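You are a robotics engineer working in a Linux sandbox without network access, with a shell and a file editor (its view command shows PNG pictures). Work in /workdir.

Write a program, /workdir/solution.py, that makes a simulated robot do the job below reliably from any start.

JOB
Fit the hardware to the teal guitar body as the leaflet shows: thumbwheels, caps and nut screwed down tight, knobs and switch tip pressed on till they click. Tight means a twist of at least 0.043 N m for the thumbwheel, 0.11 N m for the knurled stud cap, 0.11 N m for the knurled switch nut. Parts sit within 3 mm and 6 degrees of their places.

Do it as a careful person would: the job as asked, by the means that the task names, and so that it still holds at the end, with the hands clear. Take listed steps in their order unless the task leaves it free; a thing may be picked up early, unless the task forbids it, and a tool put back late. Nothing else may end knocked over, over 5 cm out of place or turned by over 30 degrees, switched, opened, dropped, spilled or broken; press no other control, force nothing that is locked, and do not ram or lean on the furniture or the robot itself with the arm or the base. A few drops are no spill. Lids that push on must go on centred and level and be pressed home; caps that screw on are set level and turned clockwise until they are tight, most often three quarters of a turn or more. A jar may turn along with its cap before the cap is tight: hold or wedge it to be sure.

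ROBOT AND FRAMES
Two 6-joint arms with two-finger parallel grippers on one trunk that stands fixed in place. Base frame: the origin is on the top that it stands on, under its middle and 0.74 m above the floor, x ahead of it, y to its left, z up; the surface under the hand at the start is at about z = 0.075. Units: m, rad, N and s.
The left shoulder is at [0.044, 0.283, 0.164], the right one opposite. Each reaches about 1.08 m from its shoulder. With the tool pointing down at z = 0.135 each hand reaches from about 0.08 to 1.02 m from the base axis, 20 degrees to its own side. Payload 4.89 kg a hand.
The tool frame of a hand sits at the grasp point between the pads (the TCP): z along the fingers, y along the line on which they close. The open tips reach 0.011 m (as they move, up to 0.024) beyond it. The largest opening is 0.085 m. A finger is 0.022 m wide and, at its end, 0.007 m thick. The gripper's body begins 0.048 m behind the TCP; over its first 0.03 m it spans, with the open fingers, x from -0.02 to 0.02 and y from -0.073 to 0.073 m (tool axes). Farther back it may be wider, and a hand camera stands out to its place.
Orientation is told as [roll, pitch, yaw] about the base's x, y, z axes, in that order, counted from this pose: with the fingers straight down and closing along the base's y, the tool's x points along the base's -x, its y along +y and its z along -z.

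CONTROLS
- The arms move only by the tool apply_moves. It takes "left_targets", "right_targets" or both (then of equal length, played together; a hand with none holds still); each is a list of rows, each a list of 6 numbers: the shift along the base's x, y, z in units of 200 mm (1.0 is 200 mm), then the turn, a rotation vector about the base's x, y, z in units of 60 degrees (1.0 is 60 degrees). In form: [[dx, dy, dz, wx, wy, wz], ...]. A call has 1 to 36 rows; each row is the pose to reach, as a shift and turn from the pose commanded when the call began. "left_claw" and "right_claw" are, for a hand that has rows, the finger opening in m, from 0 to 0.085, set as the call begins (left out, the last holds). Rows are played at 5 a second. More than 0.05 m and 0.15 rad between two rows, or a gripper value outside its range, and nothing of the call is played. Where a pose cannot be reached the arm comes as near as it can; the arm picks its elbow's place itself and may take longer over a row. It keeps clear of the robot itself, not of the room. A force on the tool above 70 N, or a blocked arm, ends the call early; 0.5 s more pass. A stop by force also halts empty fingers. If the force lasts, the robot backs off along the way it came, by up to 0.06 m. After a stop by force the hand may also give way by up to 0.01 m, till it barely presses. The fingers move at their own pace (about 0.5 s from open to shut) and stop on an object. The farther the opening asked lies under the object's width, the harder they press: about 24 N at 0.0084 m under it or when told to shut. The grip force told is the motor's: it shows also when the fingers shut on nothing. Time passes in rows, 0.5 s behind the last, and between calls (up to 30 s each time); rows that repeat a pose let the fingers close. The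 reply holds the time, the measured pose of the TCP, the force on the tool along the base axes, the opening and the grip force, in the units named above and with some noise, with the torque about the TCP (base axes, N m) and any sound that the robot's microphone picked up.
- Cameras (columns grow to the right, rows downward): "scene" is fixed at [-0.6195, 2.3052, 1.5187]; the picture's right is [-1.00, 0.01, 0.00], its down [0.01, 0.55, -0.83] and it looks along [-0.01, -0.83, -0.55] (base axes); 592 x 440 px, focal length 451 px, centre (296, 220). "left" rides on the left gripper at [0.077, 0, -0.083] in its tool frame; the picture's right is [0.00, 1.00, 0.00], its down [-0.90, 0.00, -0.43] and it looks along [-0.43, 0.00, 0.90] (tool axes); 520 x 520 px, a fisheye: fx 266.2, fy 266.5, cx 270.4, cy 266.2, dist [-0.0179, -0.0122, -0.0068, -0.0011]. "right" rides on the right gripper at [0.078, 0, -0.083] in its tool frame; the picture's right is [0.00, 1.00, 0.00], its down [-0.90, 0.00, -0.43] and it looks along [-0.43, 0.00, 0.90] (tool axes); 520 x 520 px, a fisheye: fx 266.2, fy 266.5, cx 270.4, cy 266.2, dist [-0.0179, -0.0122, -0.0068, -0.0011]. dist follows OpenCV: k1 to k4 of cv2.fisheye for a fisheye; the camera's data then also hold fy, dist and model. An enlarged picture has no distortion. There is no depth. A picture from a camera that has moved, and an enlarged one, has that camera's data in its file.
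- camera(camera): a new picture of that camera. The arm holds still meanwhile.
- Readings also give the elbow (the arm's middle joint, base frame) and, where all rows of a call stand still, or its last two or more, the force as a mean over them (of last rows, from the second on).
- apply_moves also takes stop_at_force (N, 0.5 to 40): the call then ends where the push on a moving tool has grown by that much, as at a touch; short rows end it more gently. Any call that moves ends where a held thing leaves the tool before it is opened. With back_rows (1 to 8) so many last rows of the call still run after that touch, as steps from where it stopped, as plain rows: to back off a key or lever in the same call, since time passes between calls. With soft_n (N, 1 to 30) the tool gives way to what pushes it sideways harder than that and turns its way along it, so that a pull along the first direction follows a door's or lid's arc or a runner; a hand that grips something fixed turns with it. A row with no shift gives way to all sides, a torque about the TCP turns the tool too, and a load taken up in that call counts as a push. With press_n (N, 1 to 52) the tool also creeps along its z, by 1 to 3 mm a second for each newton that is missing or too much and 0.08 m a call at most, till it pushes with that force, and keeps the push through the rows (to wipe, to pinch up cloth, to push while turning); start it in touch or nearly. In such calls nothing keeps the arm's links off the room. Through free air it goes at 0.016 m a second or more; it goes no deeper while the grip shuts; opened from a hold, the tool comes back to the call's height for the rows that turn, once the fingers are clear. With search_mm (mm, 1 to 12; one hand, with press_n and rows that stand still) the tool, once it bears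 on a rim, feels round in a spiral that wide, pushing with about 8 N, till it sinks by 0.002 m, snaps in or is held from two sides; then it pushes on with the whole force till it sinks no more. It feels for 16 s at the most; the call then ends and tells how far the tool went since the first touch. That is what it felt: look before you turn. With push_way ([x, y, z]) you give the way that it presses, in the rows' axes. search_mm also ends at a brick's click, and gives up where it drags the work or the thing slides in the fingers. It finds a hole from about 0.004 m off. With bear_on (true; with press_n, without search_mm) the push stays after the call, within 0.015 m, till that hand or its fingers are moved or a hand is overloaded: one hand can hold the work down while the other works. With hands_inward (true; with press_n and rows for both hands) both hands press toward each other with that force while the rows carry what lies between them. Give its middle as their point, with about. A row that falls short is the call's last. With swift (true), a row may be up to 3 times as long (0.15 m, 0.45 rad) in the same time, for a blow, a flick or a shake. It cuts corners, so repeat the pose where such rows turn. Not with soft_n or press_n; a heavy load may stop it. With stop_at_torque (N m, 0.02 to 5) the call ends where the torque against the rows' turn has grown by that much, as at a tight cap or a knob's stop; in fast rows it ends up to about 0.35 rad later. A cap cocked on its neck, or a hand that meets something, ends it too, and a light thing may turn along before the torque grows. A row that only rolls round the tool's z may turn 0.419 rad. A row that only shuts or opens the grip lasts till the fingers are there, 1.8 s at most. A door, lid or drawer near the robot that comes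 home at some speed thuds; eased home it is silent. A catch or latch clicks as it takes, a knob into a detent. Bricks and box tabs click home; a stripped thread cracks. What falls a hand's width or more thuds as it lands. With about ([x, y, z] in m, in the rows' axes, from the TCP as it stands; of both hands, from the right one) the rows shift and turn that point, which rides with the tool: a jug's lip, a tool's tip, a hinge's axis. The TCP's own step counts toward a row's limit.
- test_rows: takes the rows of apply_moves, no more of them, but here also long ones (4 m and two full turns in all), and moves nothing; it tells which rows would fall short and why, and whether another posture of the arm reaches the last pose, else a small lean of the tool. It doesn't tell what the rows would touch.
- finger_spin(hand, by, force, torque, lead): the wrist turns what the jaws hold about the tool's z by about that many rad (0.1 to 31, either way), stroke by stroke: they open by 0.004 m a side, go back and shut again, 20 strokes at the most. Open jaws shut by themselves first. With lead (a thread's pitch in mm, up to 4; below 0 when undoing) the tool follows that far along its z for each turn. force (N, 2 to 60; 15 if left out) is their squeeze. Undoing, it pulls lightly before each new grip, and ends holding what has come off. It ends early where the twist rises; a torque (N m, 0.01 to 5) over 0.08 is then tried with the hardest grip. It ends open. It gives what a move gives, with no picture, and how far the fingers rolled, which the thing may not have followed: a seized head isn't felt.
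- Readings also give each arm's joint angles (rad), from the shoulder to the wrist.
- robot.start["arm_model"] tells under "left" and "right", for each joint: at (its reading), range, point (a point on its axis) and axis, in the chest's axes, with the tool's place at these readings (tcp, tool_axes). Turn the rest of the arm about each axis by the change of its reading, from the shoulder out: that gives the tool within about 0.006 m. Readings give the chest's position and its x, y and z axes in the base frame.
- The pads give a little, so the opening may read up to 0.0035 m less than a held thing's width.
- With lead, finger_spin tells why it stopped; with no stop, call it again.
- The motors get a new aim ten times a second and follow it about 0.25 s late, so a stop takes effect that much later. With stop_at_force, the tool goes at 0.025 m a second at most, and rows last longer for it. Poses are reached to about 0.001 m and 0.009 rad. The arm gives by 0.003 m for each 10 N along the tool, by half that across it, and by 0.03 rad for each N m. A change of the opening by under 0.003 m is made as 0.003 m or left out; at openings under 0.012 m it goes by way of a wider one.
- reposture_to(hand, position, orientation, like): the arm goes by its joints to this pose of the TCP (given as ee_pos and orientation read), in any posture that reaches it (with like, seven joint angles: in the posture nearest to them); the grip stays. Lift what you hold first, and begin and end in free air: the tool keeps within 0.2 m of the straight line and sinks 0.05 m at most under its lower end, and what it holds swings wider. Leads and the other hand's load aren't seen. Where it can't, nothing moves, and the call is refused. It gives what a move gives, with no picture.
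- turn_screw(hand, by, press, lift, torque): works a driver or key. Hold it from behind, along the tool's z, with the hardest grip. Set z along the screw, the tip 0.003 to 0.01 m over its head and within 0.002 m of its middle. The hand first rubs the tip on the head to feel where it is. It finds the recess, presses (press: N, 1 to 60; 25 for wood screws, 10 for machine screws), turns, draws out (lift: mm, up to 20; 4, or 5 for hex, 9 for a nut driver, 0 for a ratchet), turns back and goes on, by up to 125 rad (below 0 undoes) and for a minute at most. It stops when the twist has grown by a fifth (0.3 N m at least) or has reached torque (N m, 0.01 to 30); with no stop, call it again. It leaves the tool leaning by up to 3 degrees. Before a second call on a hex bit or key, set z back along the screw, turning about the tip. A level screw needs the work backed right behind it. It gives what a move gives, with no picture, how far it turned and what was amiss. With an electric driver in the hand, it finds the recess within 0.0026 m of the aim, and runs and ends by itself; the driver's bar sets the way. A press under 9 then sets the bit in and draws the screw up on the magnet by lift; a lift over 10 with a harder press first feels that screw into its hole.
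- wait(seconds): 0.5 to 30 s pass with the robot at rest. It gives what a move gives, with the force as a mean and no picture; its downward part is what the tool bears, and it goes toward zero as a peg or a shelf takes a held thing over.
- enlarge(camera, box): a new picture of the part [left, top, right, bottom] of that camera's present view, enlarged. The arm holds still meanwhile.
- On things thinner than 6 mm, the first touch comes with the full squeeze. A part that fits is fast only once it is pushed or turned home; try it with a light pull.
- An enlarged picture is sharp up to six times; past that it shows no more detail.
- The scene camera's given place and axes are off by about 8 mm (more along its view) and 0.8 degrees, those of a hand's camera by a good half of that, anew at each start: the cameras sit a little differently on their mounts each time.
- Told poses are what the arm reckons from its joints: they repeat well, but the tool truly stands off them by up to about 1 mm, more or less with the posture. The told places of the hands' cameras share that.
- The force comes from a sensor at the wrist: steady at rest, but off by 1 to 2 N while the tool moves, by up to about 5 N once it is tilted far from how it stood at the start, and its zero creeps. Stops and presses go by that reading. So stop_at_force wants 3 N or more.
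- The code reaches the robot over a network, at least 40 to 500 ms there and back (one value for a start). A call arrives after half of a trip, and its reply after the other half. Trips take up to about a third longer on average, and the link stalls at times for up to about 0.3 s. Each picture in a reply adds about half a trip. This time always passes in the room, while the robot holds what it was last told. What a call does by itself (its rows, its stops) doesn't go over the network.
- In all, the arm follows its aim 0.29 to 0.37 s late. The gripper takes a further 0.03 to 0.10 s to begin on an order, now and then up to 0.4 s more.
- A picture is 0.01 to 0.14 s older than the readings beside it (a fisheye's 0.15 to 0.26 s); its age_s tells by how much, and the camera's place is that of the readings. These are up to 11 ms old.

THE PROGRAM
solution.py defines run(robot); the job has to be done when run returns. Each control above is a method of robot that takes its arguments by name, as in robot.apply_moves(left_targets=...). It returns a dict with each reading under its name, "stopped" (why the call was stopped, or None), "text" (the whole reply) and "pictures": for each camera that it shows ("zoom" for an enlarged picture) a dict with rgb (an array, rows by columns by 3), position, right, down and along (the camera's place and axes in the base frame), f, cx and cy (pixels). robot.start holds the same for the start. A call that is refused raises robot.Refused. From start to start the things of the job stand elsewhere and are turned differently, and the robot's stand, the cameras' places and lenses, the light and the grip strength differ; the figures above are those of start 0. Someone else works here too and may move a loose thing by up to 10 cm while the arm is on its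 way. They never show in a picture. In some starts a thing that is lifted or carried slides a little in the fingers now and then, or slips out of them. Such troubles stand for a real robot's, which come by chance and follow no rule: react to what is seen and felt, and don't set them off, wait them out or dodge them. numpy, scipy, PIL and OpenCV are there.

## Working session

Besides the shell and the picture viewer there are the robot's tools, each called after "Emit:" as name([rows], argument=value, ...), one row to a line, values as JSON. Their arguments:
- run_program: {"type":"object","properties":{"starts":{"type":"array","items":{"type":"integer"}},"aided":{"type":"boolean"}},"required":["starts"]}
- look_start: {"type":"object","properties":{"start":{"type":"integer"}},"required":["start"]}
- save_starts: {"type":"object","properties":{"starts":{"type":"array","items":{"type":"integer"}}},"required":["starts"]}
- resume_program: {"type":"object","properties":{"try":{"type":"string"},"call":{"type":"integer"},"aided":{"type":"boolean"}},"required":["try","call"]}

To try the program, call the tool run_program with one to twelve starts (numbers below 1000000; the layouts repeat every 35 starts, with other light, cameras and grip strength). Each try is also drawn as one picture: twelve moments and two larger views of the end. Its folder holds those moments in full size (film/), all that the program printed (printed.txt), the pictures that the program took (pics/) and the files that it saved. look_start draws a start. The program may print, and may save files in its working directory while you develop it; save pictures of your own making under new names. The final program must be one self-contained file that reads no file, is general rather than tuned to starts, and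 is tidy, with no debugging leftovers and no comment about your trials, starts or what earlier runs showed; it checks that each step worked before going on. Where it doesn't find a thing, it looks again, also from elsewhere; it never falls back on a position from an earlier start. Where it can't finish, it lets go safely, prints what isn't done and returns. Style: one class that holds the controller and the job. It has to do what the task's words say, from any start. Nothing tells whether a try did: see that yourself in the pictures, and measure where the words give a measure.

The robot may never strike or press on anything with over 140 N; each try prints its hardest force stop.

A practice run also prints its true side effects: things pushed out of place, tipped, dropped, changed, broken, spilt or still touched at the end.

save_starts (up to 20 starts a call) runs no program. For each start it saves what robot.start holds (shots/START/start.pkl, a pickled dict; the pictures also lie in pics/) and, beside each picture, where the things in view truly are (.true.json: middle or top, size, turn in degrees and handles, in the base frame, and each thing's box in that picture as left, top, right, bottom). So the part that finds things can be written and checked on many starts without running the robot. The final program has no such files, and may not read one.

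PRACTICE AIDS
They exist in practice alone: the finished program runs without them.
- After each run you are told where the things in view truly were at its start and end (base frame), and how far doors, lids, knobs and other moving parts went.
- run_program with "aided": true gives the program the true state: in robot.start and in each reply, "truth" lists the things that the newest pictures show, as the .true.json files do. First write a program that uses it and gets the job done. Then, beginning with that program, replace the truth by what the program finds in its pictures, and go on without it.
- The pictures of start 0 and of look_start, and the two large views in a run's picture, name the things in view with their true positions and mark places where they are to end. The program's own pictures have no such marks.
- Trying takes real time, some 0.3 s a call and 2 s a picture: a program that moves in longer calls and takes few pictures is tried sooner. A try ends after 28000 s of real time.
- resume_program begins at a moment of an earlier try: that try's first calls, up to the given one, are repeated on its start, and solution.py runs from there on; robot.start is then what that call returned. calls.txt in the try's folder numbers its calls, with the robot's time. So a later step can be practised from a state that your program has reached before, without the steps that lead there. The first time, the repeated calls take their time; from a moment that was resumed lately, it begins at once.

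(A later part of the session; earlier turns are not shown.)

Emit:
run_program(starts=[6,9,12,17], aided=true)

```text
start 6: the program ran to its end; ended at 613 s after 395 calls; force stops 0; side effects: none; picture: runs/028_start6/film.png
truly, at the start (base frame, m): black pickup middle [0.425, 0.354, 0.013], turned -117.0 degrees; pickup ring middle [0.417, 0.269, 0.004], turned -91.0 degrees; silver pickup middle [0.257, 0.404, 0.013], turned -103.0 degrees; pickup ring middle [0.319, 0.297, 0.004], turned -171.0 degrees; saddle bridge middle [0.199, 0.178, 0.007], turned -145.0 degrees; tailpiece middle [0.145, 0.05, 0.008], turned 120.0 degrees; round switch plate middle [0.484, -0.298, 0.018], turned -88.0 degrees; thumbwheel middle [0.544, -0.296, 0.02], turned -88.0 degrees; knurled stud cap middle [0.31, -0.254, 0.006], turned -37.0 degrees; thumbwheel middle [0.545, -0.356, 0.02], turned -88.0 degrees; knurled stud cap middle [0.284, -0.337, 0.006], turned -35.0 degrees; knurled switch nut middle [0.486, -0.358, 0.02], turned -88.0 degrees; switch tip middle [0.38, -0.281, 0.005], turned 35.0 degrees; gold control knob middle [0.21, -0.102, 0.008], turned 179.0 degrees; gold control knob middle [0.351, -0.365, 0.008], turned 34.0 degrees; black control knob middle [0.146, -0.168, 0.008], turned -20.0 degrees
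truly, at the end (base frame, m): black pickup middle [0.425, 0.354, 0.013], turned -117.0 degrees; pickup ring middle [0.417, 0.269, 0.004], turned -91.0 degrees; silver pickup middle [0.257, 0.404, 0.013], turned -103.0 degrees; pickup ring middle [0.319, 0.297, 0.004], turned -171.0 degrees; saddle bridge middle [0.206, 0.177, 0.007], turned 100.0 degrees; tailpiece middle [0.399, 0.116, 0.052], turned 90.0 degrees; round switch plate middle [0.484, -0.298, 0.018], turned -88.0 degrees; thumbwheel middle [0.544, -0.296, 0.02], turned -88.0 degrees; knurled stud cap middle [0.31, -0.254, 0.006], turned -37.0 degrees; thumbwheel middle [0.545, -0.356, 0.02], turned -88.0 degrees; knurled stud cap middle [0.284, -0.337, 0.006], turned -35.0 degrees; knurled switch nut middle [0.486, -0.358, 0.02], turned -88.0 degrees; switch tip middle [0.38, -0.281, 0.005], turned 35.0 degrees; gold control knob middle [0.21, -0.102, 0.008], turned 179.0 degrees; gold control knob middle [0.351, -0.365, 0.008], turned 34.0 degrees; black control knob middle [0.146, -0.168, 0.008], turned -20.0 degrees
 row can; nothing moved.
Trying again: row 1 steps farther than a row can; nothing moved.
Trying again: row 1 steps farther than a row can; nothing moved.
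Trying again: row 1 steps farther than a row can; nothing moved.
Trying again: row 1 steps farther than a row can; nothing moved.
Trying again: row 1 steps farther than a row can; nothing moved.
Trying again: row 1 steps farther than a row can; nothing moved.
Trying again: row 1 steps farther than a row can; nothing moved.
Trying again: row 1 steps farther than a row can; nothing moved.
Trying again: row 1 steps farther than a row can; nothing moved.
Trying again: row 1 steps farther than a row can; nothing moved.
Trying again: row 1 steps farther than a row can; nothing moved.
Trying again: row 1 steps farther than a row can; nothing moved.
Trying again: row 1 steps farther than a row can; nothing moved.
Trying again: row 1 steps farther than a row can; nothing moved.
Trying again: row 1 steps farther than a row can; nothing moved.
Trying again: row 1 steps farther than a row can; nothing moved.
Trying again: row 1 steps farther than a row can; nothing moved.
Trying again: row 1 steps farther than a row can; nothing moved.
Trying again: row 1 steps farther than a row can; nothing moved.
Trying again: row 1 steps farther than a row can; nothing moved.
Trying again: row 1 steps farther than a row can; nothing moved.
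Trying again: row 1 steps farther than a row can; nothing moved.
Trying again: row 1 steps farther than a row can; nothing moved.
Trying again: row 1 steps farther than a row can; nothing moved.
Trying again: row 1 steps farther than a row can; nothing moved.
Trying again: row 1 steps farther than a row can; nothing moved.
Trying again: row 1 steps farther than a row can; nothing moved.
Trying again: row 1 steps farther than a row can; nothing moved.
Trying again: row 1 steps farther than a row can; nothing moved.
Trying again: row 1 steps farther than a row can; nothing moved.
Trying again: row 1 steps farther than a row can; nothing moved.
Trying again: row 1 steps farther than a row can; nothing moved.
Trying again: row 1 steps farther than a row can; nothing moved.
Trying again: row 1 steps farther than a row can; nothing moved.
Trying again: row 1 steps farther than a row can; nothing moved.
Trying again: row 1 steps farther than a row can; nothing moved.
Trying again: row 1 steps farther than a row can; nothing moved.
While withdrawing: row 1 steps farther than a row can; nothing moved.

start 9: the program ran to its end; ended at 5895 s after 2997 calls; force stops 0; side effects: none; picture: runs/028_start9/film.png
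truly, at the start (base frame, m): black pickup middle [0.364, 0.478, 0.013], turned -83.0 degrees; pickup ring middle [0.229, 0.321, 0.004], turned -59.0 degrees; silver pickup middle [0.573, 0.348, 0.013], turned 64.0 degrees; pickup ring middle [0.383, 0.374, 0.004], turned -79.0 degrees; saddle bridge middle [0.409, 0.296, 0.007], turned 78.0 degrees; round switch plate middle [0.505, -0.283, 0.018], turned -82.0 degrees; thumbwheel middle [0.565, -0.274, 0.02], turned -82.0 degrees; knurled stud cap middle [0.377, -0.266, 0.006], turned -178.0 degrees; thumbwheel middle [0.573, -0.334, 0.02], turned -82.0 degrees; knurled switch nut middle [0.514, -0.342, 0.02], turned -82.0 degrees; switch tip middle [0.429, -0.188, 0.005], turned 111.0 degrees; black control knob middle [0.166, -0.132, 0.008], turned 16.0 degrees; black control knob middle [0.263, -0.349, 0.008], turned -147.0 degrees; guard rail middle [0.589, -0.46, 0.074], turned 0.0 degrees; guard rail middle [0.541, -0.46, 0.074], turned 0.0 degrees; peg board middle [0.539, -0.308, 0.011], turned -82.0 degrees
truly, at the end (base frame, m): black pickup middle [0.449, -0.028, 0.043], turned -90.0 degrees; pickup ring middle [0.45, 0.067, 0.046], turned -90.0 degrees; silver pickup middle [0.45, 0.066, 0.043], turned 90.0 degrees; pickup ring middle [0.451, -0.049, 0.053], turned -83.0 degrees; saddle bridge middle [0.51, 0.428, 0.006], turned -66.0 degrees; tailpiece middle [0.28, -0.029, 0.051], turned 119.0 degrees; round switch plate middle [0.505, -0.283, 0.018], turned -82.0 degrees; thumbwheel middle [0.565, -0.274, 0.02], turned -82.0 degrees; knurled stud cap middle [0.377, -0.266, 0.006], turned -178.0 degrees; thumbwheel middle [0.573, -0.334, 0.02], turned -82.0 degrees; knurled stud cap middle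 [0.162, -0.255, 0.006], turned -138.0 degrees; knurled switch nut middle [0.514, -0.342, 0.02], turned -82.0 degrees; switch tip middle [0.429, -0.188, 0.005], turned 111.0 degrees; gold control knob middle [0.113, -0.215, 0.008], turned -14.0 degrees; gold control knob middle [0.172, -0.311, 0.008], turned -12.0 degrees; black control knob middle [0.166, -0.132, 0.008], turned 16.0 degrees
Trying again: flipped.
Trying again: there is no way to take the tailpiece.
Trying again: there is no way to take the tailpiece.
Trying again: the tailpiece is not where it was seen.
Trying again: the tailpiece is not where it was seen.
Trying again: the tailpiece is not where it was seen.
Trying again: there is no way to take the tailpiece.
Trying again: the tailpiece does not stay upright.
Trying again: the tailpiece does not stay upright.
Trying again: the tailpiece does not stay upright.
Trying again: there is no way to take the tailpiece.
Trying again: the tailpiece is not where it was seen.
Trying again: the saddle bridge slipped out of the fingers.
Trying again: the fingers did not get round the saddle bridge.
Trying again: the fingers did not get round the saddle bridge.
Trying again: the fingers did not get round the saddle bridge.
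Trying again: the fingers did not get round the saddle bridge.
Trying again: the fingers did not get round the saddle bridge.
Trying again: the fingers did not get round the saddle bridge.
Trying again: the saddle bridge is not where it was seen.
Trying again: the fingers did not get round the saddle bridge.
Trying again: the fingers did not get round the saddle bridge.
Trying again: the fingers did not get round the saddle bridge.
Trying again: the fingers did not get round the saddle bridge.
Trying again: flipped.
Trying again: the black pickup slipped out of the fingers.
Trying again: flipped.
Trying again: there is no way to take the pickup ring.
Trying again: the pickup ring slipped out of the fingers.
Trying again: there is no way to take the pickup ring.
Trying again: there is no way to take the pickup ring.
Trying again: there is no way to take the pickup ring.
Trying again: there is no way to take the pickup ring.
Trying again: the pickup ring is not where it was seen.
Trying again: there is no way to take the pickup ring.
Trying again: the pickup ring is not where it was seen.
Trying again: there is no way to take the pickup ring.
Trying again: there is no way to take the pickup ring.
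Trying again: the pickup ring is not where it was seen.
Trying again: there is no way to take the pickup ring.

start 12: the program ran to its end; ended at 2321 s after 1128 calls; force stops 0; side effects: none; picture: runs/028_start12/film.png
truly, at the start (base frame, m): black pickup middle [0.228, 0.274, 0.013], turned -5.0 degrees; pickup ring middle [0.444, 0.353, 0.004], turned 68.0 degrees; silver pickup middle [0.568, 0.333, 0.013], turned 83.0 degrees; pickup ring middle [0.269, 0.459, 0.004], turned 31.0 degrees; saddle bridge middle [0.488, 0.468, 0.007], turned 178.0 degrees; tailpiece middle [0.565, 0.486, 0.008], turned -104.0 degrees; round switch plate middle [0.516, -0.227, 0.018], turned -95.0 degrees; thumbwheel middle [0.576, -0.233, 0.02], turned -95.0 degrees; knurled stud cap middle [0.192, -0.052, 0.006], turned -93.0 degrees; thumbwheel middle [0.57, -0.292, 0.02], turned -95.0 degrees; knurled stud cap middle [0.403, -0.26, 0.006], turned 28.0 degrees; knurled switch nut middle [0.511, -0.287, 0.02], turned -95.0 degrees; switch tip middle [0.209, 0.106, 0.005], turned 139.0 degrees; gold control knob middle [0.146, -0.128, 0.008], turned -172.0 degrees; gold control knob middle [0.26, -0.204, 0.008], turned 43.0 degrees; black control knob middle [0.19, -0.258, 0.008], turned 74.0 degrees
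truly, at the end (base frame, m): black pickup middle [0.45, -0.028, 0.043], turned -89.0 degrees; pickup ring middle [0.456, -0.056, 0.053], turned 106.0 degrees; silver pickup middle [0.45, 0.066, 0.043], turned 90.0 degrees; pickup ring middle [0.45, 0.066, 0.046], turned 90.0 degrees; saddle bridge middle [0.524, 0.482, 0.006], turned -149.0 degrees; tailpiece middle [0.449, 0.166, 0.052], turned -90.0 degrees; round switch plate middle [0.516, -0.227, 0.018], turned -95.0 degrees; thumbwheel middle [0.576, -0.233, 0.02], turned -95.0 degrees; knurled stud cap middle [0.192, -0.052, 0.006], turned -93.0 degrees; thumbwheel middle [0.57, -0.292, 0.02], turned -95.0 degrees; knurled stud cap middle [0.403, -0.26, 0.006], turned 28.0 degrees; knurled switch nut middle [0.511, -0.287, 0.02], turned -95.0 degrees; switch tip middle [0.209, 0.106, 0.005], turned 139.0 degrees; gold control knob middle [0.146, -0.128, 0.008], turned -172.0 degrees; gold control knob middle [0.26, -0.204, 0.008], turned 43.0 degrees; black control knob middle [0.19, -0.258, 0.008], turned 74.0 degrees
Trying again: the tailpiece slipped out of the fingers.
Trying again: flipped.
Trying again: the fingers did not get round the saddle bridge.
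Trying again: the fingers did not get round the saddle bridge.
Trying again: the fingers did not get round the saddle bridge.
Trying again: the fingers did not get round the saddle bridge.
Trying again: the fingers did not get round the saddle bridge.
Trying again: the fingers did not get round the saddle bridge.
Trying again: the fingers did not get round the saddle bridge.
Trying again: there is no way to take the saddle bridge.
Trying again: the fingers did not get round the saddle bridge.
Trying again: the fingers did not get round the saddle bridge.
Trying again: there is no way to take the saddle bridge.
Trying again: the silver pickup slipped out of the fingers.
Trying again: flipped.
Trying again: flipped.
Trying again: the pickup ring slipped out of the fingers.
Trying again: there is no way to take the pickup ring.
Trying again: there is no way to take the pickup ring.
Trying again: there is no way to take the pickup ring.
Trying again: the pickup ring is not where it was seen.
Trying again: the pickup ring is not where it was seen.
Trying again: there is no way to take the pickup ring.
Trying again: there is no way to take the pickup ring.
Trying again: there is no way to take the pickup ring.
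Trying again: the pickup ring is not where it was seen.
Trying again: there is no way to take the pickup ring.
Trying again: there is no way to take the pickup ring.

start 17: the program ran to its end; ended at 2533 s after 1355 calls; force stops 0; side effects: none; picture: runs/028_start17/film.png
truly, at the start (base frame, m): black pickup middle [0.554, 0.391, 0.013], turned 158.0 degrees; pickup ring middle [0.217, 0.173, 0.004], turned 62.0 degrees; silver pickup middle [0.536, 0.479, 0.013], turned 55.0 degrees; pickup ring middle [0.422, 0.412, 0.004], turned -2.0 degrees; saddle bridge middle [0.271, 0.32, 0.007], turned 101.0 degrees; tailpiece middle [0.208, 0.472, 0.008], turned 161.0 degrees; round switch plate middle [0.504, -0.247, 0.018], turned -71.0 degrees; thumbwheel middle [0.56, -0.227, 0.02], turned -71.0 degrees; knurled stud cap middle [0.276, -0.271, 0.006], turned 88.0 degrees; thumbwheel middle [0.58, -0.284, 0.02], turned -71.0 degrees; knurled stud cap middle [0.151, -0.082, 0.006], turned 14.0 degrees; knurled switch nut middle [0.523, -0.304, 0.02], turned -71.0 degrees; switch tip middle [0.254, 0.086, 0.005], turned -79.0 degrees; gold control knob middle [0.2, -0.337, 0.008], turned -155.0 degrees; gold control knob middle [0.384, -0.23, 0.008], turned 103.0 degrees; black control knob middle [0.381, -0.277, 0.008], turned -11.0 degrees
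truly, at the end (base frame, m): black pickup middle [0.45, -0.028, 0.043], turned 90.0 degrees; pickup ring middle [0.45, 0.066, 0.046], turned -90.0 degrees; silver pickup middle [0.449, 0.066, 0.043], turned 90.0 degrees; pickup ring middle [0.422, 0.304, 0.025], turned -13.0 degrees; saddle bridge middle [0.336, 0.321, 0.006], turned -169.0 degrees; tailpiece middle [0.45, 0.166, 0.052], turned 90.0 degrees; round switch plate middle [0.504, -0.247, 0.018], turned -71.0 degrees; thumbwheel middle [0.56, -0.227, 0.02], turned -71.0 degrees; knurled stud cap middle [0.276, -0.271, 0.006], turned 88.0 degrees; thumbwheel middle [0.58, -0.284, 0.02], turned -71.0 degrees; knurled stud cap middle [0.151, -0.082, 0.006], turned 14.0 degrees; knurled switch nut middle [0.523, -0.304, 0.02], turned -71.0 degrees; switch tip middle [0.254, 0.086, 0.005], turned -79.0 degrees; gold control knob middle [0.2, -0.337, 0.008], turned -155.0 degrees; gold control knob middle [0.384, -0.23, 0.008], turned 103.0 degrees; black control knob middle [0.381, -0.277, 0.008], turned -11.0 degrees
Trying again: the tailpiece slipped out of the fingers.
Trying again: flipped.
Trying again: the left arm did not get where it was sent.
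Trying again: there is no way to take the saddle bridge.
Trying again: the saddle bridge is not where it was seen.
Trying again: the fingers did not get round the saddle bridge.
Trying again: the left arm did not get where it was sent.
Trying again: the fingers did not get round the saddle bridge.
Trying again: the fingers did not get round the saddle bridge.
Trying again: there is no way to take the saddle bridge.
Trying again: the saddle bridge is not where it was seen.
Trying again: there is no way to take the saddle bridge.
Trying again: the fingers did not get round the saddle bridge.
Trying again: the silver pickup slipped out of the fingers.
Trying again: flipped.
Trying again: the fingers did not get round the black pickup.
Trying again: the pickup ring slipped out of the fingers.
Trying again: the pickup ring slipped out of the fingers.
Trying again: the pickup ring is not where it was seen.
Trying again: the pickup ring is not where it was seen.
Trying again: there is no way to take the pickup ring.
Trying again: there is no way to take the pickup ring.
Trying again: the pickup ring is not where it was seen.
Trying again: there is no way to take the pickup ring.
Trying again: the pickup ring is not where it was seen.
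Trying again: the pickup ring is not where it was seen.
Trying again: the pickup ring is not where it was seen.
Trying again: the pickup ring is not where it was seen.
Trying again: there is no way to take the pickup ring.
```

```bash
cd /workdir; grep -n -m3 -B12 "row 1 steps" runs/028_start6/log.txt | cut -c1-220 | head -40; echo; grep -E "STEP|SABOT|sight|truth|shut|>>>|put_down|FAILED" runs/028_start12/log.txt | cut -c1-170 | head -75
```

```text
106-  gauge tailpiece 4N foot 1.6
107-== STEP 3 saddle bridge call 254 t518
108-  go left [199.2 178.1  25.7] y-0.94 t0.00 gap 24 room 30.0 tests 1 cpu 0.7 
109-  sight v40 saddle bridge upright True [199.5 177.5   0. ] r[ 0.   0.  35.3] d [ 0.3 -0.6] q ['0.99']
110-     truth [0.199, 0.178, 0.007] tilt 0 yaw -145.0
111-    {'stop_at_force': 5} goal [199.5 177.5  25.7] c261 t530 [199.7 177.2  26. ] [0.002, -0.002, -0.951] F [0.0, 0.6, -1.5] Tz 0.01 gap 24.9 g0 | 
112-     shut goal [199.5 177.5  25.7] c262 t532 [199.7 177.1  26. ] [0.002, -0.002, -0.951] F [-0.3, 0.6, -1.1] Tz 0.03 gap 12.9 g25 | 
113-  held v41 [ 0.   0.  25.9] d [-0.  -0.5  0.1] r[-0. -0. -0.] q0.93
114-    {'stop_at_force': 14} goal [199.5 177.5  41.7] c264 t535 [199.4 177.2  42. ] [0.002, -0.002, -0.951] F [0.1, 0.5, -1.0] Tz 0.0 gap 12.9 g25 | 
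115-  go left [205.  196.1  26. ] y0.09 t-0.00 gap 20 room 23.1 tests 1 cpu 0.3 
116-SABOTAGE roll done
117-    LOST c274 t553 [204.9 197.5  75.9] [1.056, -0.002, 0.084] F [-3.7, -0.9, -1.6] Tz -0.46 gap 17.9 g0 | 
118:>>> Trying again: row 1 steps farther than a row can; nothing moved.
119:>>> Trying again: row 1 steps farther than a row can; nothing moved.
120:>>> Trying again: row 1 steps farther than a row can; nothing moved.

== STEP 2 tailpiece call 63 t78
  sight v17 tailpiece upright True [565.7 485.3   0. ] r[ 0.   0.  75.4] d [ 0.8 -0.1] q ['0.99']
     truth [0.565, 0.486, 0.008] tilt 0 yaw -104.0
     shut goal [565.7 485.3  27.2] c75 t117 [565.7 485.   27.1] [0.0, 0.0, -0.255] F [0.1, -0.2, 0.9] Tz 0.02 gap 18.0 g27 | 
SABOTAGE roll done
>>> Trying again: the tailpiece slipped out of the fingers.
  sight v21 tailpiece upright True [561.3 435.6   0. ] r[  0.    0.  100.2] d [-0.4  0.4] q ['0.98', '0.67', '0.54', '0.66', '0.71', '0.71', '0.65', '0.66']
     truth [0.561, 0.435, 0.008] tilt 0 yaw -80.0
  sight v22 tailpiece upright True [561.2 435.6   0. ] r[  0.    0.  100.3] d [-0.1  0. ] q ['0.94', '0.48', '0.71', '0.62']
     truth [0.561, 0.435, 0.008] tilt 0 yaw -80.0
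     shut goal [561.2 435.6  27.2] c110 t191 [561.1 435.9  26.8] [-0.001, -0.005, 0.176] F [-0.1, 0.1, 1.4] Tz 0.01 gap 18.0 g27 | 
     shut goal [449.7 165.8 105.7] c127 t219 [450.  166.6 105.7] [0.0, -0.007, -0.004] F [-0.3, -0.2, 1.2] Tz 0.02 gap 0.0 g19 | 
== STEP 3 saddle bridge call 129 t228
  sight v27 saddle bridge upright True [487.5 467.8   0. ] r[  0.    0.  177.8] d [-0.8 -0.2] q ['0.80']
     truth [0.488, 0.468, 0.007] tilt 0 yaw 178.0
     shut goal [487.5 467.8  25.7] c137 t242 [487.6 468.1  25.3] [0.002, -0.006, 1.533] F [-0.4, -0.1, 1.5] Tz 0.01 gap 12.9 g26 | 
  put_down
     shut goal [505.  470.8  24.9] c154 t275 [505.2 471.   25.6] [-0.002, -0.007, 0.489] F [-0.1, 0.0, 1.1] Tz 0.01 gap 12.9 g27 | 
  put_down
     shut goal [499.4 481.5  22.3] c172 t317 [500.  482.5  21.8] [0.0, 1.047, 2.056] F [-0.9, 2.4, 3.3] Tz -0.06 gap 12.9 g27 | 
  put_down
     shut goal [490.4 487.3  57.6] c189 t354 [491.2 488.2  58. ] [-0.002, 1.047, 1.006] F [0.0, 2.7, 2.7] Tz 0.14 gap 12.9 g27 | 
  put_down
SABOTAGE flip done
>>> Trying again: flipped.
  sight v34 saddle bridge flipped True [503.4 475.5   0. ] r[  0.    0.  118.1] d [-1.5  0.2] q ['0.44', '0.61', '0.43', '0.52', '0.84', '0.86', '0.64', '0.71']
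     truth [0.506, 0.473, 0.006] tilt 148 yaw -62.0
  sight v35 saddle bridge flipped True [503.4 475.5   0. ] r[  0.    0.  118.2] d [0.1 0. ] q ['0.44', '0.40', '0.84', '0.61']
     truth [0.506, 0.473, 0.006] tilt 148 yaw -62.0
     shut goal [503.4 475.5  24.9] c220 t419 [504.2 476.6  25.1] [-0.002, 0.0, 0.49] F [0.1, -0.5, 0.8] Tz 0.01 gap 15.6 g27 | 
>>> Trying again: the fingers did not get round the saddle bridge.
  sight v38 saddle bridge flipped True [501.9 478.6   0. ] r[  0.    0.  118.6] d [-1.8  0.3] q ['0.42', '0.60', '0.52', '0.54', '0.86', '0.80', '0.64', '0.64']
     truth [0.504, 0.475, 0.006] tilt 148 yaw -62.0
  sight v39 saddle bridge flipped True [502.1 478.5   0. ] r[  0.    0.  118.6] d [ 0.2 -0.1] q ['0.42', '0.44', '0.82', '0.63']
     truth [0.504, 0.475, 0.006] tilt 148 yaw -62.0
     shut goal [502.1 478.5  24.9] c243 t466 [502.6 479.3  24.6] [0.0, -0.002, 0.502] F [-0.1, -0.5, 1.1] Tz 0.03 gap 15.6 g27 | 
>>> Trying again: the fingers did not get round the saddle bridge.
  sight v42 saddle bridge flipped True [501.1 480.    0. ] r[  0.   0. 119.] d [  7.1 -10.7] q ['0.50', '0.49', '0.56', '0.59', '0.68', '0.74', '0.66', '0.62']
     truth [0.503, 0.478, 0.006] tilt 148 yaw -61.0
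  sight v43 saddle bridge flipped True [500.5 481.    0. ] r[  0.    0.  119.3] d [-0.5  1.1] q ['0.48', '0.43', '0.78', '0.62']
     truth [0.503, 0.478, 0.006] tilt 148 yaw -61.0
     shut goal [500.5 481.   24.9] c266 t513 [502.  481.7  25.4] [0.0, -0.002, 0.518] F [0.3, -0.8, 0.7] Tz 0.0 gap 15.6 g26 | 
>>> Trying again: the fingers did not get round the saddle bridge.
  sight v46 saddle bridge flipped True [499.4 482.8   0. ] r[  0.    0.  118.6] d [  5.7 -10.7] q ['0.50', '0.57', '0.49', '0.60', '0.74', '0.84', '0.65', '0.57']
     truth [0.502, 0.48, 0.006] tilt 148 yaw -60.0
  sight v47 saddle bridge flipped True [499.2 483.4   0. ] r[  0.    0.  119.7] d [-0.3  0.7] q ['0.51', '0.46', '0.83', '0.61']
     truth [0.502, 0.48, 0.006] tilt 148 yaw -60.0
     shut goal [499.2 483.4  24.9] c289 t560 [499.7 484.7  25.2] [-0.002, -0.003, 0.518] F [-0.2, -1.2, 0.5] Tz 0.0 gap 15.6 g27 | 
>>> Trying again: the fingers did not get round the saddle bridge.
  sight v50 saddle bridge flipped* True [502.1 487.7  -0.2] r[-10.9   0.  121.1] d [10.6 -8.3] q ['0.53', '0.59', '0.50', '0.58', '0.73', '0.88', '0.71', '0.71']
     truth [0.5, 0.483, 0.006] tilt 148 yaw -60.0
  sight v51 saddle bridge flipped True [497.3 486.6  -0.2] r[  0.    0.  119.9] d [-4.8 -1.1] q ['0.37', '0.54', '0.49', '0.50', '0.79', '0.77', '0.64', '0.77']
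     truth [0.5, 0.483, 0.006] tilt 148 yaw -60.0
  sight v52 saddle bridge flipped True [497.2 486.5  -0.2] r[  0.    0.  119.9] d [-0.1 -0.1] q ['0.38', '0.38', '0.77', '0.60']
     truth [0.5, 0.483, 0.006] tilt 148 yaw -60.0
     shut goal [497.2 486.5  24.7] c316 t616 [497.8 487.6  24.8] [0.0, 0.004, 0.527] F [0.0, -0.8, 0.5] Tz 0.03 gap 15.6 g27 | 
>>> Trying again: the fingers did not get round the saddle bridge.
  sight v55 saddle bridge flipped* True [499.9 491.6  -0.2] r[-10.8   0.  121. ] d [11.1 -7.1] q ['0.49', '0.55', '0.48', '0.58', '0.70', '0.84', '0.66', '0.57']
     truth [0.498, 0.486, 0.006] tilt 148 yaw -60.0
  sight v56 saddle bridge flipped* True [496.8 485.9   2.5] r[  4.4   0.  120.6] d [-3.1 -5.8] q ['0.44', '0.64', '0.36', '0.52', '0.78', '0.95', '0.63', '0.69']
     truth [0.498, 0.486, 0.006] tilt 148 yaw -60.0
  sight v57 saddle bridge flipped* True [496.2 484.9   6. ] r[  9.7   0.  120.7] d [-0.7 -1. ] q ['0.53', '0.58', '0.60', '0.54', '0.61', '0.81', '0.63', '0.77']
     truth [0.498, 0.486, 0.006] tilt 148 yaw -60.0
     shut goal [496.2 484.9  30.9] c343 t675 [497.4 485.7  32.2] [-0.002, -0.002, 0.543] F [-0.4, -1.6, 4.5] Tz 0.0 gap 13.6 g27 | 
  put_down
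  sight v59 saddle bridge flipped True [509.4 474.4   0. ] r[ 0.   0.  31.1] d [4.4 3.5] q ['0.56', '0.56', '0.81', '0.64']
     truth [0.507, 0.471, 0.006] tilt 148 yaw -149.0
  sight v60 saddle bridge flipped True [509.4 474.2   0. ] r[ 0.   0.  31.1] d [ 0.  -0.1] q ['0.56', '0.45', '0.88', '0.70']
     truth [0.507, 0.471, 0.006] tilt 148 yaw -149.0
     shut goal [503.2 484.5  22.3] c366 t726 [503.8 486.2  22.5] [0.01, 1.049, 2.129] F [-0.9, 1.8, 1.5] Tz -0.1 gap 15.6 g27 | 
>>> Trying again: the fingers did not get round the saddle bridge.
  sight v63 saddle bridge flipped True [513.3 475.6   0. ] r[ 0.   0.  31.8] d [-0.7  0.2] q ['0.58', '0.62', '0.46', '0.58', '0.87', '0.78', '0.60', '0.76']
     truth [0.511, 0.473, 0.006] tilt 148 yaw -148.0
  sight v64 saddle bridge flipped True [512.6 476.3   0. ] r[ 0.   0.  31.7] d [-0.7  0.8] q ['0.57', '0.44', '0.87', '0.69']
     truth [0.511, 0.473, 0.006] tilt 148 yaw -148.0
```

```bash
cd /workdir; f(){ sed -n "/== STEP $2/,/== STEP $3/p" runs/028_start$1/log.txt | grep -E "STEP|SABOT|sight|truth|shut|>>>|put_down|FAILED|NONE" | sed -E 's/ F \[.*(gap [0-9.]+) .*/ \1/; s/goal .* (c[0-9]+) / \1 /; s/Trying again: //; s/ d \[[^]]*\]//; s/'"'"'//g; s/ +/ /g' | cut -c1-130; }; f 9 2 3 | head -70; echo; f 17 3 6 | head -40
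```

```text
== STEP 2 tailpiece call 63 t73
 sight v17 tailpiece upright True [120.1 130.5 0. ] r[0. 0. 0.] q [0.96]
 truth [0.12, 0.131, 0.008] tilt 0 yaw 0.0
 shut c75 t111 [119.9 130.4 27.3] [0.002, -0.002, -1.571] gap 18.0
 put_down
 shut c92 t142 [180.8 170.2 24.5] [0.002, -0.004, -0.527] gap 18.0
 put_down
 shut c116 t188 [186.5 159.9 22.6] [-0.002, 1.049, -1.037] gap 18.0
 put_down
 shut c133 t227 [221. 180.1 64.2] [-0.005, 1.053, 0.534] gap 18.0
 put_down
SABOTAGE flip done
>>> flipped.
 sight v24 tailpiece flipped True [230.8 195.5 0. ] r[ 0. 0. 120.9] q [0.74, 0.93, 0.43, 0.60, 1.00, 0.99, 0.53, 0.51]
 truth [0.231, 0.195, 0.008] tilt 180 yaw -59.0
 sight v25 tailpiece flipped True [230.8 195.6 0. ] r[ 0. 0. 120.8] q [0.70, 0.45, 0.99, 0.53]
 truth [0.231, 0.195, 0.008] tilt 180 yaw -59.0
 shut c164 t292 [231. 195. 25.] [0.005, 0.002, 0.536] gap 18.0
 put_down
 sight v27 tailpiece flipped True [205.7 170.9 0. ] r[ 0. 0. -29.1] q [0.73, 0.38, 1.00, 0.54]
 truth [0.206, 0.171, 0.008] tilt 180 yaw 151.0
 shut c189 t338 [212.2 181.2 22.6] [0.0, 1.052, 1.061] gap 18.0
 put_down
 sight v29 tailpiece lying True [202.4 168.6 0. ] r[ 0. 0. 120.7] q [0.64, 1.00, 0.65, 0.56]
 truth [0.206, 0.17, 0.051] tilt 90 yaw 121.0
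 sight v30 tailpiece lying True [206.1 170.5 0. ] r[ 0. 0. -60.8] q [0.50, 1.00, 0.56, 0.50]
 truth [0.206, 0.17, 0.051] tilt 90 yaw 121.0
 sight v31 tailpiece lying True [201.9 168.4 0. ] r[ 0. 0. 119.9] q [0.69, 1.00, 0.65, 0.58]
 truth [0.206, 0.17, 0.051] tilt 90 yaw 121.0
 sight v32 tailpiece lying True [206.2 170.3 0. ] r[ 0. 0. -60.5] q [0.50, 1.00, 0.57, 0.50]
 truth [0.206, 0.17, 0.051] tilt 90 yaw 121.0
 sight v33 tailpiece lying True [202.1 168.3 0. ] r[ 0. 0. 120.2] q [0.70, 1.00, 0.68, 0.59]
 truth [0.206, 0.17, 0.051] tilt 90 yaw 121.0
 sight v34 tailpiece lying True [206.1 170.1 0. ] r[ 0. 0. -61.5] q [0.51, 1.00, 0.56, 0.49]
 truth [0.206, 0.17, 0.051] tilt 90 yaw 121.0
 sight v35 tailpiece lying True [202.3 168.2 0. ] r[ 0. 0. 119.8] q [0.67, 1.00, 0.68, 0.59]
 truth [0.206, 0.17, 0.051] tilt 90 yaw 121.0
 sight v36 tailpiece lying True [206.2 170.2 0. ] r[ 0. 0. -61.1] q [0.51, 1.00, 0.60, 0.51]
 truth [0.206, 0.17, 0.051] tilt 90 yaw 121.0
 sight v37 tailpiece lying True [201.9 168.8 0. ] r[ 0. 0. 118.3] q [0.68, 1.00, 0.71, 0.56]
 truth [0.206, 0.17, 0.051] tilt 90 yaw 121.0
 sight v38 tailpiece lying True [202.2 168.3 0. ] r[ 0. 0. 120.4] q [0.60, 0.96, 0.72, 0.61]
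 truth [0.206, 0.17, 0.051] tilt 90 yaw 121.0
 shut c247 t449 [211.8 174. 66.7] [0.002, 0.9, 0.53] gap 18.0
 put_down
 sight v40 tailpiece lying True [ 277.6 -150.9 0. ] r[ 0. 0. 30.9] q [0.47, 0.99, 0.53, 0.48]
 truth [0.277, -0.151, 0.051] tilt 90 yaw -150.0
 sight v41 tailpiece lying True [ 277.4 -150.6 0. ] r[ 0. 0. 29.8] q [0.49, 1.00, 0.57, 0.52]
 truth [0.277, -0.151, 0.051] tilt 90 yaw -150.0
 shut c271 t501 [ 277.9 -150.3 67.3] [0.002, 0.0, 2.089] gap 18.0
 put_down
 sight v43 tailpiece lying True [ 276. -155.9 0. ] r[ 0. 0. 119.] q [0.57, 1.00, 0.61, 0.50]
 truth [0.28, -0.154, 0.051] tilt 90 yaw 120.0
 sight v44 tailpiece lying True [ 279.7 -153.8 0. ] r[ 0. 0. -60.4] q [0.51, 1.00, 0.59, 0.53]
 truth [0.28, -0.154, 0.051] tilt 90 yaw 120.0
 sight v45 tailpiece lying True [ 276.4 -155.8 0. ] r[ 0. 0. 119.4] q [0.55, 1.00, 0.62, 0.50]
 truth [0.28, -0.154, 0.051] tilt 90 yaw 120.0
 sight v46 tailpiece lying True [ 279.6 -153.8 0. ] r[ 0. 0. -60.3] q [0.52, 1.00, 0.61, 0.53]
 truth [0.28, -0.154, 0.051] tilt 90 yaw 120.0
 sight v47 tailpiece lying True [ 276.3 -155.7 0. ] r[ 0. 0. 118.9] q [0.51, 1.00, 0.58, 0.51]
 truth [0.28, -0.154, 0.051] tilt 90 yaw 120.0
 sight v48 tailpiece lying True [ 279.5 -153.5 0. ] r[ 0. 0. -59.4] q [0.52, 0.99, 0.61, 0.53]
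 truth [0.28, -0.154, 0.051] tilt 90 yaw 120.0
 sight v49 tailpiece lying True [ 276.3 -155.6 0. ] r[ 0. 0. 119.1] q [0.57, 0.99, 0.58, 0.49]
 truth [0.28, -0.154, 0.051] tilt 90 yaw 120.0
 sight v50 tailpiece lying True [ 279.8 -153.8 0. ] r[ 0. 0. -60.2] q [0.52, 0.99, 0.59, 0.52]
 truth [0.28, -0.154, 0.051] tilt 90 yaw 120.0
 sight v51 tailpiece lying True [ 276.1 -155.7 0. ] r[ 0. 0. 119.7] q [0.55, 1.00, 0.62, 0.51]
 truth [0.28, -0.154, 0.051] tilt 90 yaw 120.0
 sight v52 tailpiece lying True [ 279.7 -153.6 0. ] r[ 0. 0. -59.6] q [0.51, 0.98, 0.60, 0.59]

== STEP 3 saddle bridge call 148 t242
 sight v29 saddle bridge upright True [270.7 319.3 0. ] r[ 0. 0. 100.6] q [1.00]
 truth [0.271, 0.32, 0.007] tilt 0 yaw 101.0
 shut c156 t253 [273.7 319.4 27. ] [0.005, 0.148, 0.19] gap 12.7
 put_down
 shut c173 t283 [330.6 320.7 25.3] [0.004, 0.0, 0.19] gap 12.7
 put_down
 shut c191 t324 [327.9 332.3 22.5] [0.019, 1.044, 1.768] gap 12.7
 put_down
 shut c208 t359 [336.6 338.5 58.1] [0.016, 1.047, 1.232] gap 12.7
 put_down
SABOTAGE flip done
>>> flipped.
 sight v36 saddle bridge flipped* True [318. 392. 6.5] r[ 10.3 0. 160.8] q [0.46, 0.63, 0.48, 0.58, 0.72, 0.84, 0.67, 0.81]
 truth [0.327, 0.397, 0.006] tilt 148 yaw -19.0
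 sight v37 saddle bridge flipped* True [325.6 393.7 7. ] r[ 9.7 0. 160.8] q [0.45, 0.65, 0.54, 0.62, 0.52, 0.80, 0.62, 0.73]
 truth [0.327, 0.397, 0.006] tilt 148 yaw -19.0
 sight v38 saddle bridge flipped* True [326.3 394.2 6.8] r[ 9.6 0. 161.1] q [0.53, 0.62, 0.66, 0.61, 0.69, 0.85, 0.72, 0.80]
 truth [0.327, 0.397, 0.006] tilt 148 yaw -19.0
 shut c244 t433 [327.9 393.7 36.4] [0.017, -0.002, 1.248] gap 0.0
>>> the left arm did not get where it was sent.
 sight v39 saddle bridge aside True [317.3 402.1 6.8] r[ 0. 0. 161.1] q [0.52, 0.66, 0.46, 0.70, 0.72, 0.81, 0.71, 0.78]
 truth [0.321, 0.399, 0.006] tilt 148 yaw -19.0
 sight v40 saddle bridge aside True [314.1 410.4 6.8] r[ 0. 0. -18.7] q [0.48, 0.51, 0.60, 0.69]
 truth [0.321, 0.399, 0.006] tilt 148 yaw -19.0
 sight v41 saddle bridge aside True [317.1 408.8 6.8] r[ 0. 0. 161.2] q [0.44, 0.60, 0.57, 0.72]
 truth [0.321, 0.399, 0.006] tilt 148 yaw -19.0
 sight v42 saddle bridge aside True [325. 397.7 6.8] r[ 0. 0. 161.3] q [0.48, 0.61, 0.60, 0.67]
 truth [0.321, 0.399, 0.006] tilt 148 yaw -19.0
 sight v43 saddle bridge flipped True [318.1 402.3 6.8] r[ 0. 0. 161.1] q [0.59, 0.59, 0.75, 0.70]
 truth [0.321, 0.399, 0.006] tilt 148 yaw -19.0
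 sight v44 saddle bridge aside True [313.6 409. 6.8] r[ 0. 0. -18.8] q [0.51, 0.60, 0.64, 0.68]
 truth [0.321, 0.399, 0.006] tilt 148 yaw -19.0
 sight v45 saddle bridge aside True [314. 399.3 6.8] r[ 0. 0. 161.3] q [0.50, 0.65, 0.56, 0.73]
 truth [0.321, 0.399, 0.006] tilt 148 yaw -19.0
 sight v46 saddle bridge aside True [325.5 399.6 6.8] r[ 0. 0. 161.3] q [0.51, 0.50, 0.63, 0.74]
 truth [0.321, 0.399, 0.006] tilt 148 yaw -19.0
 go right NONE tests 7 cpu 0.7 [right hand would fall short: row 26, 27, 28, 29, 30 (row 26: the arm would meet the other arm; sho
 go right NONE tests 3 cpu 0.4 [right hand would fall short: row 26, 27, 28, 29, 30 (row 26: the arm would meet the other arm; sho
>>> there is no way to take the saddle bridge.
```

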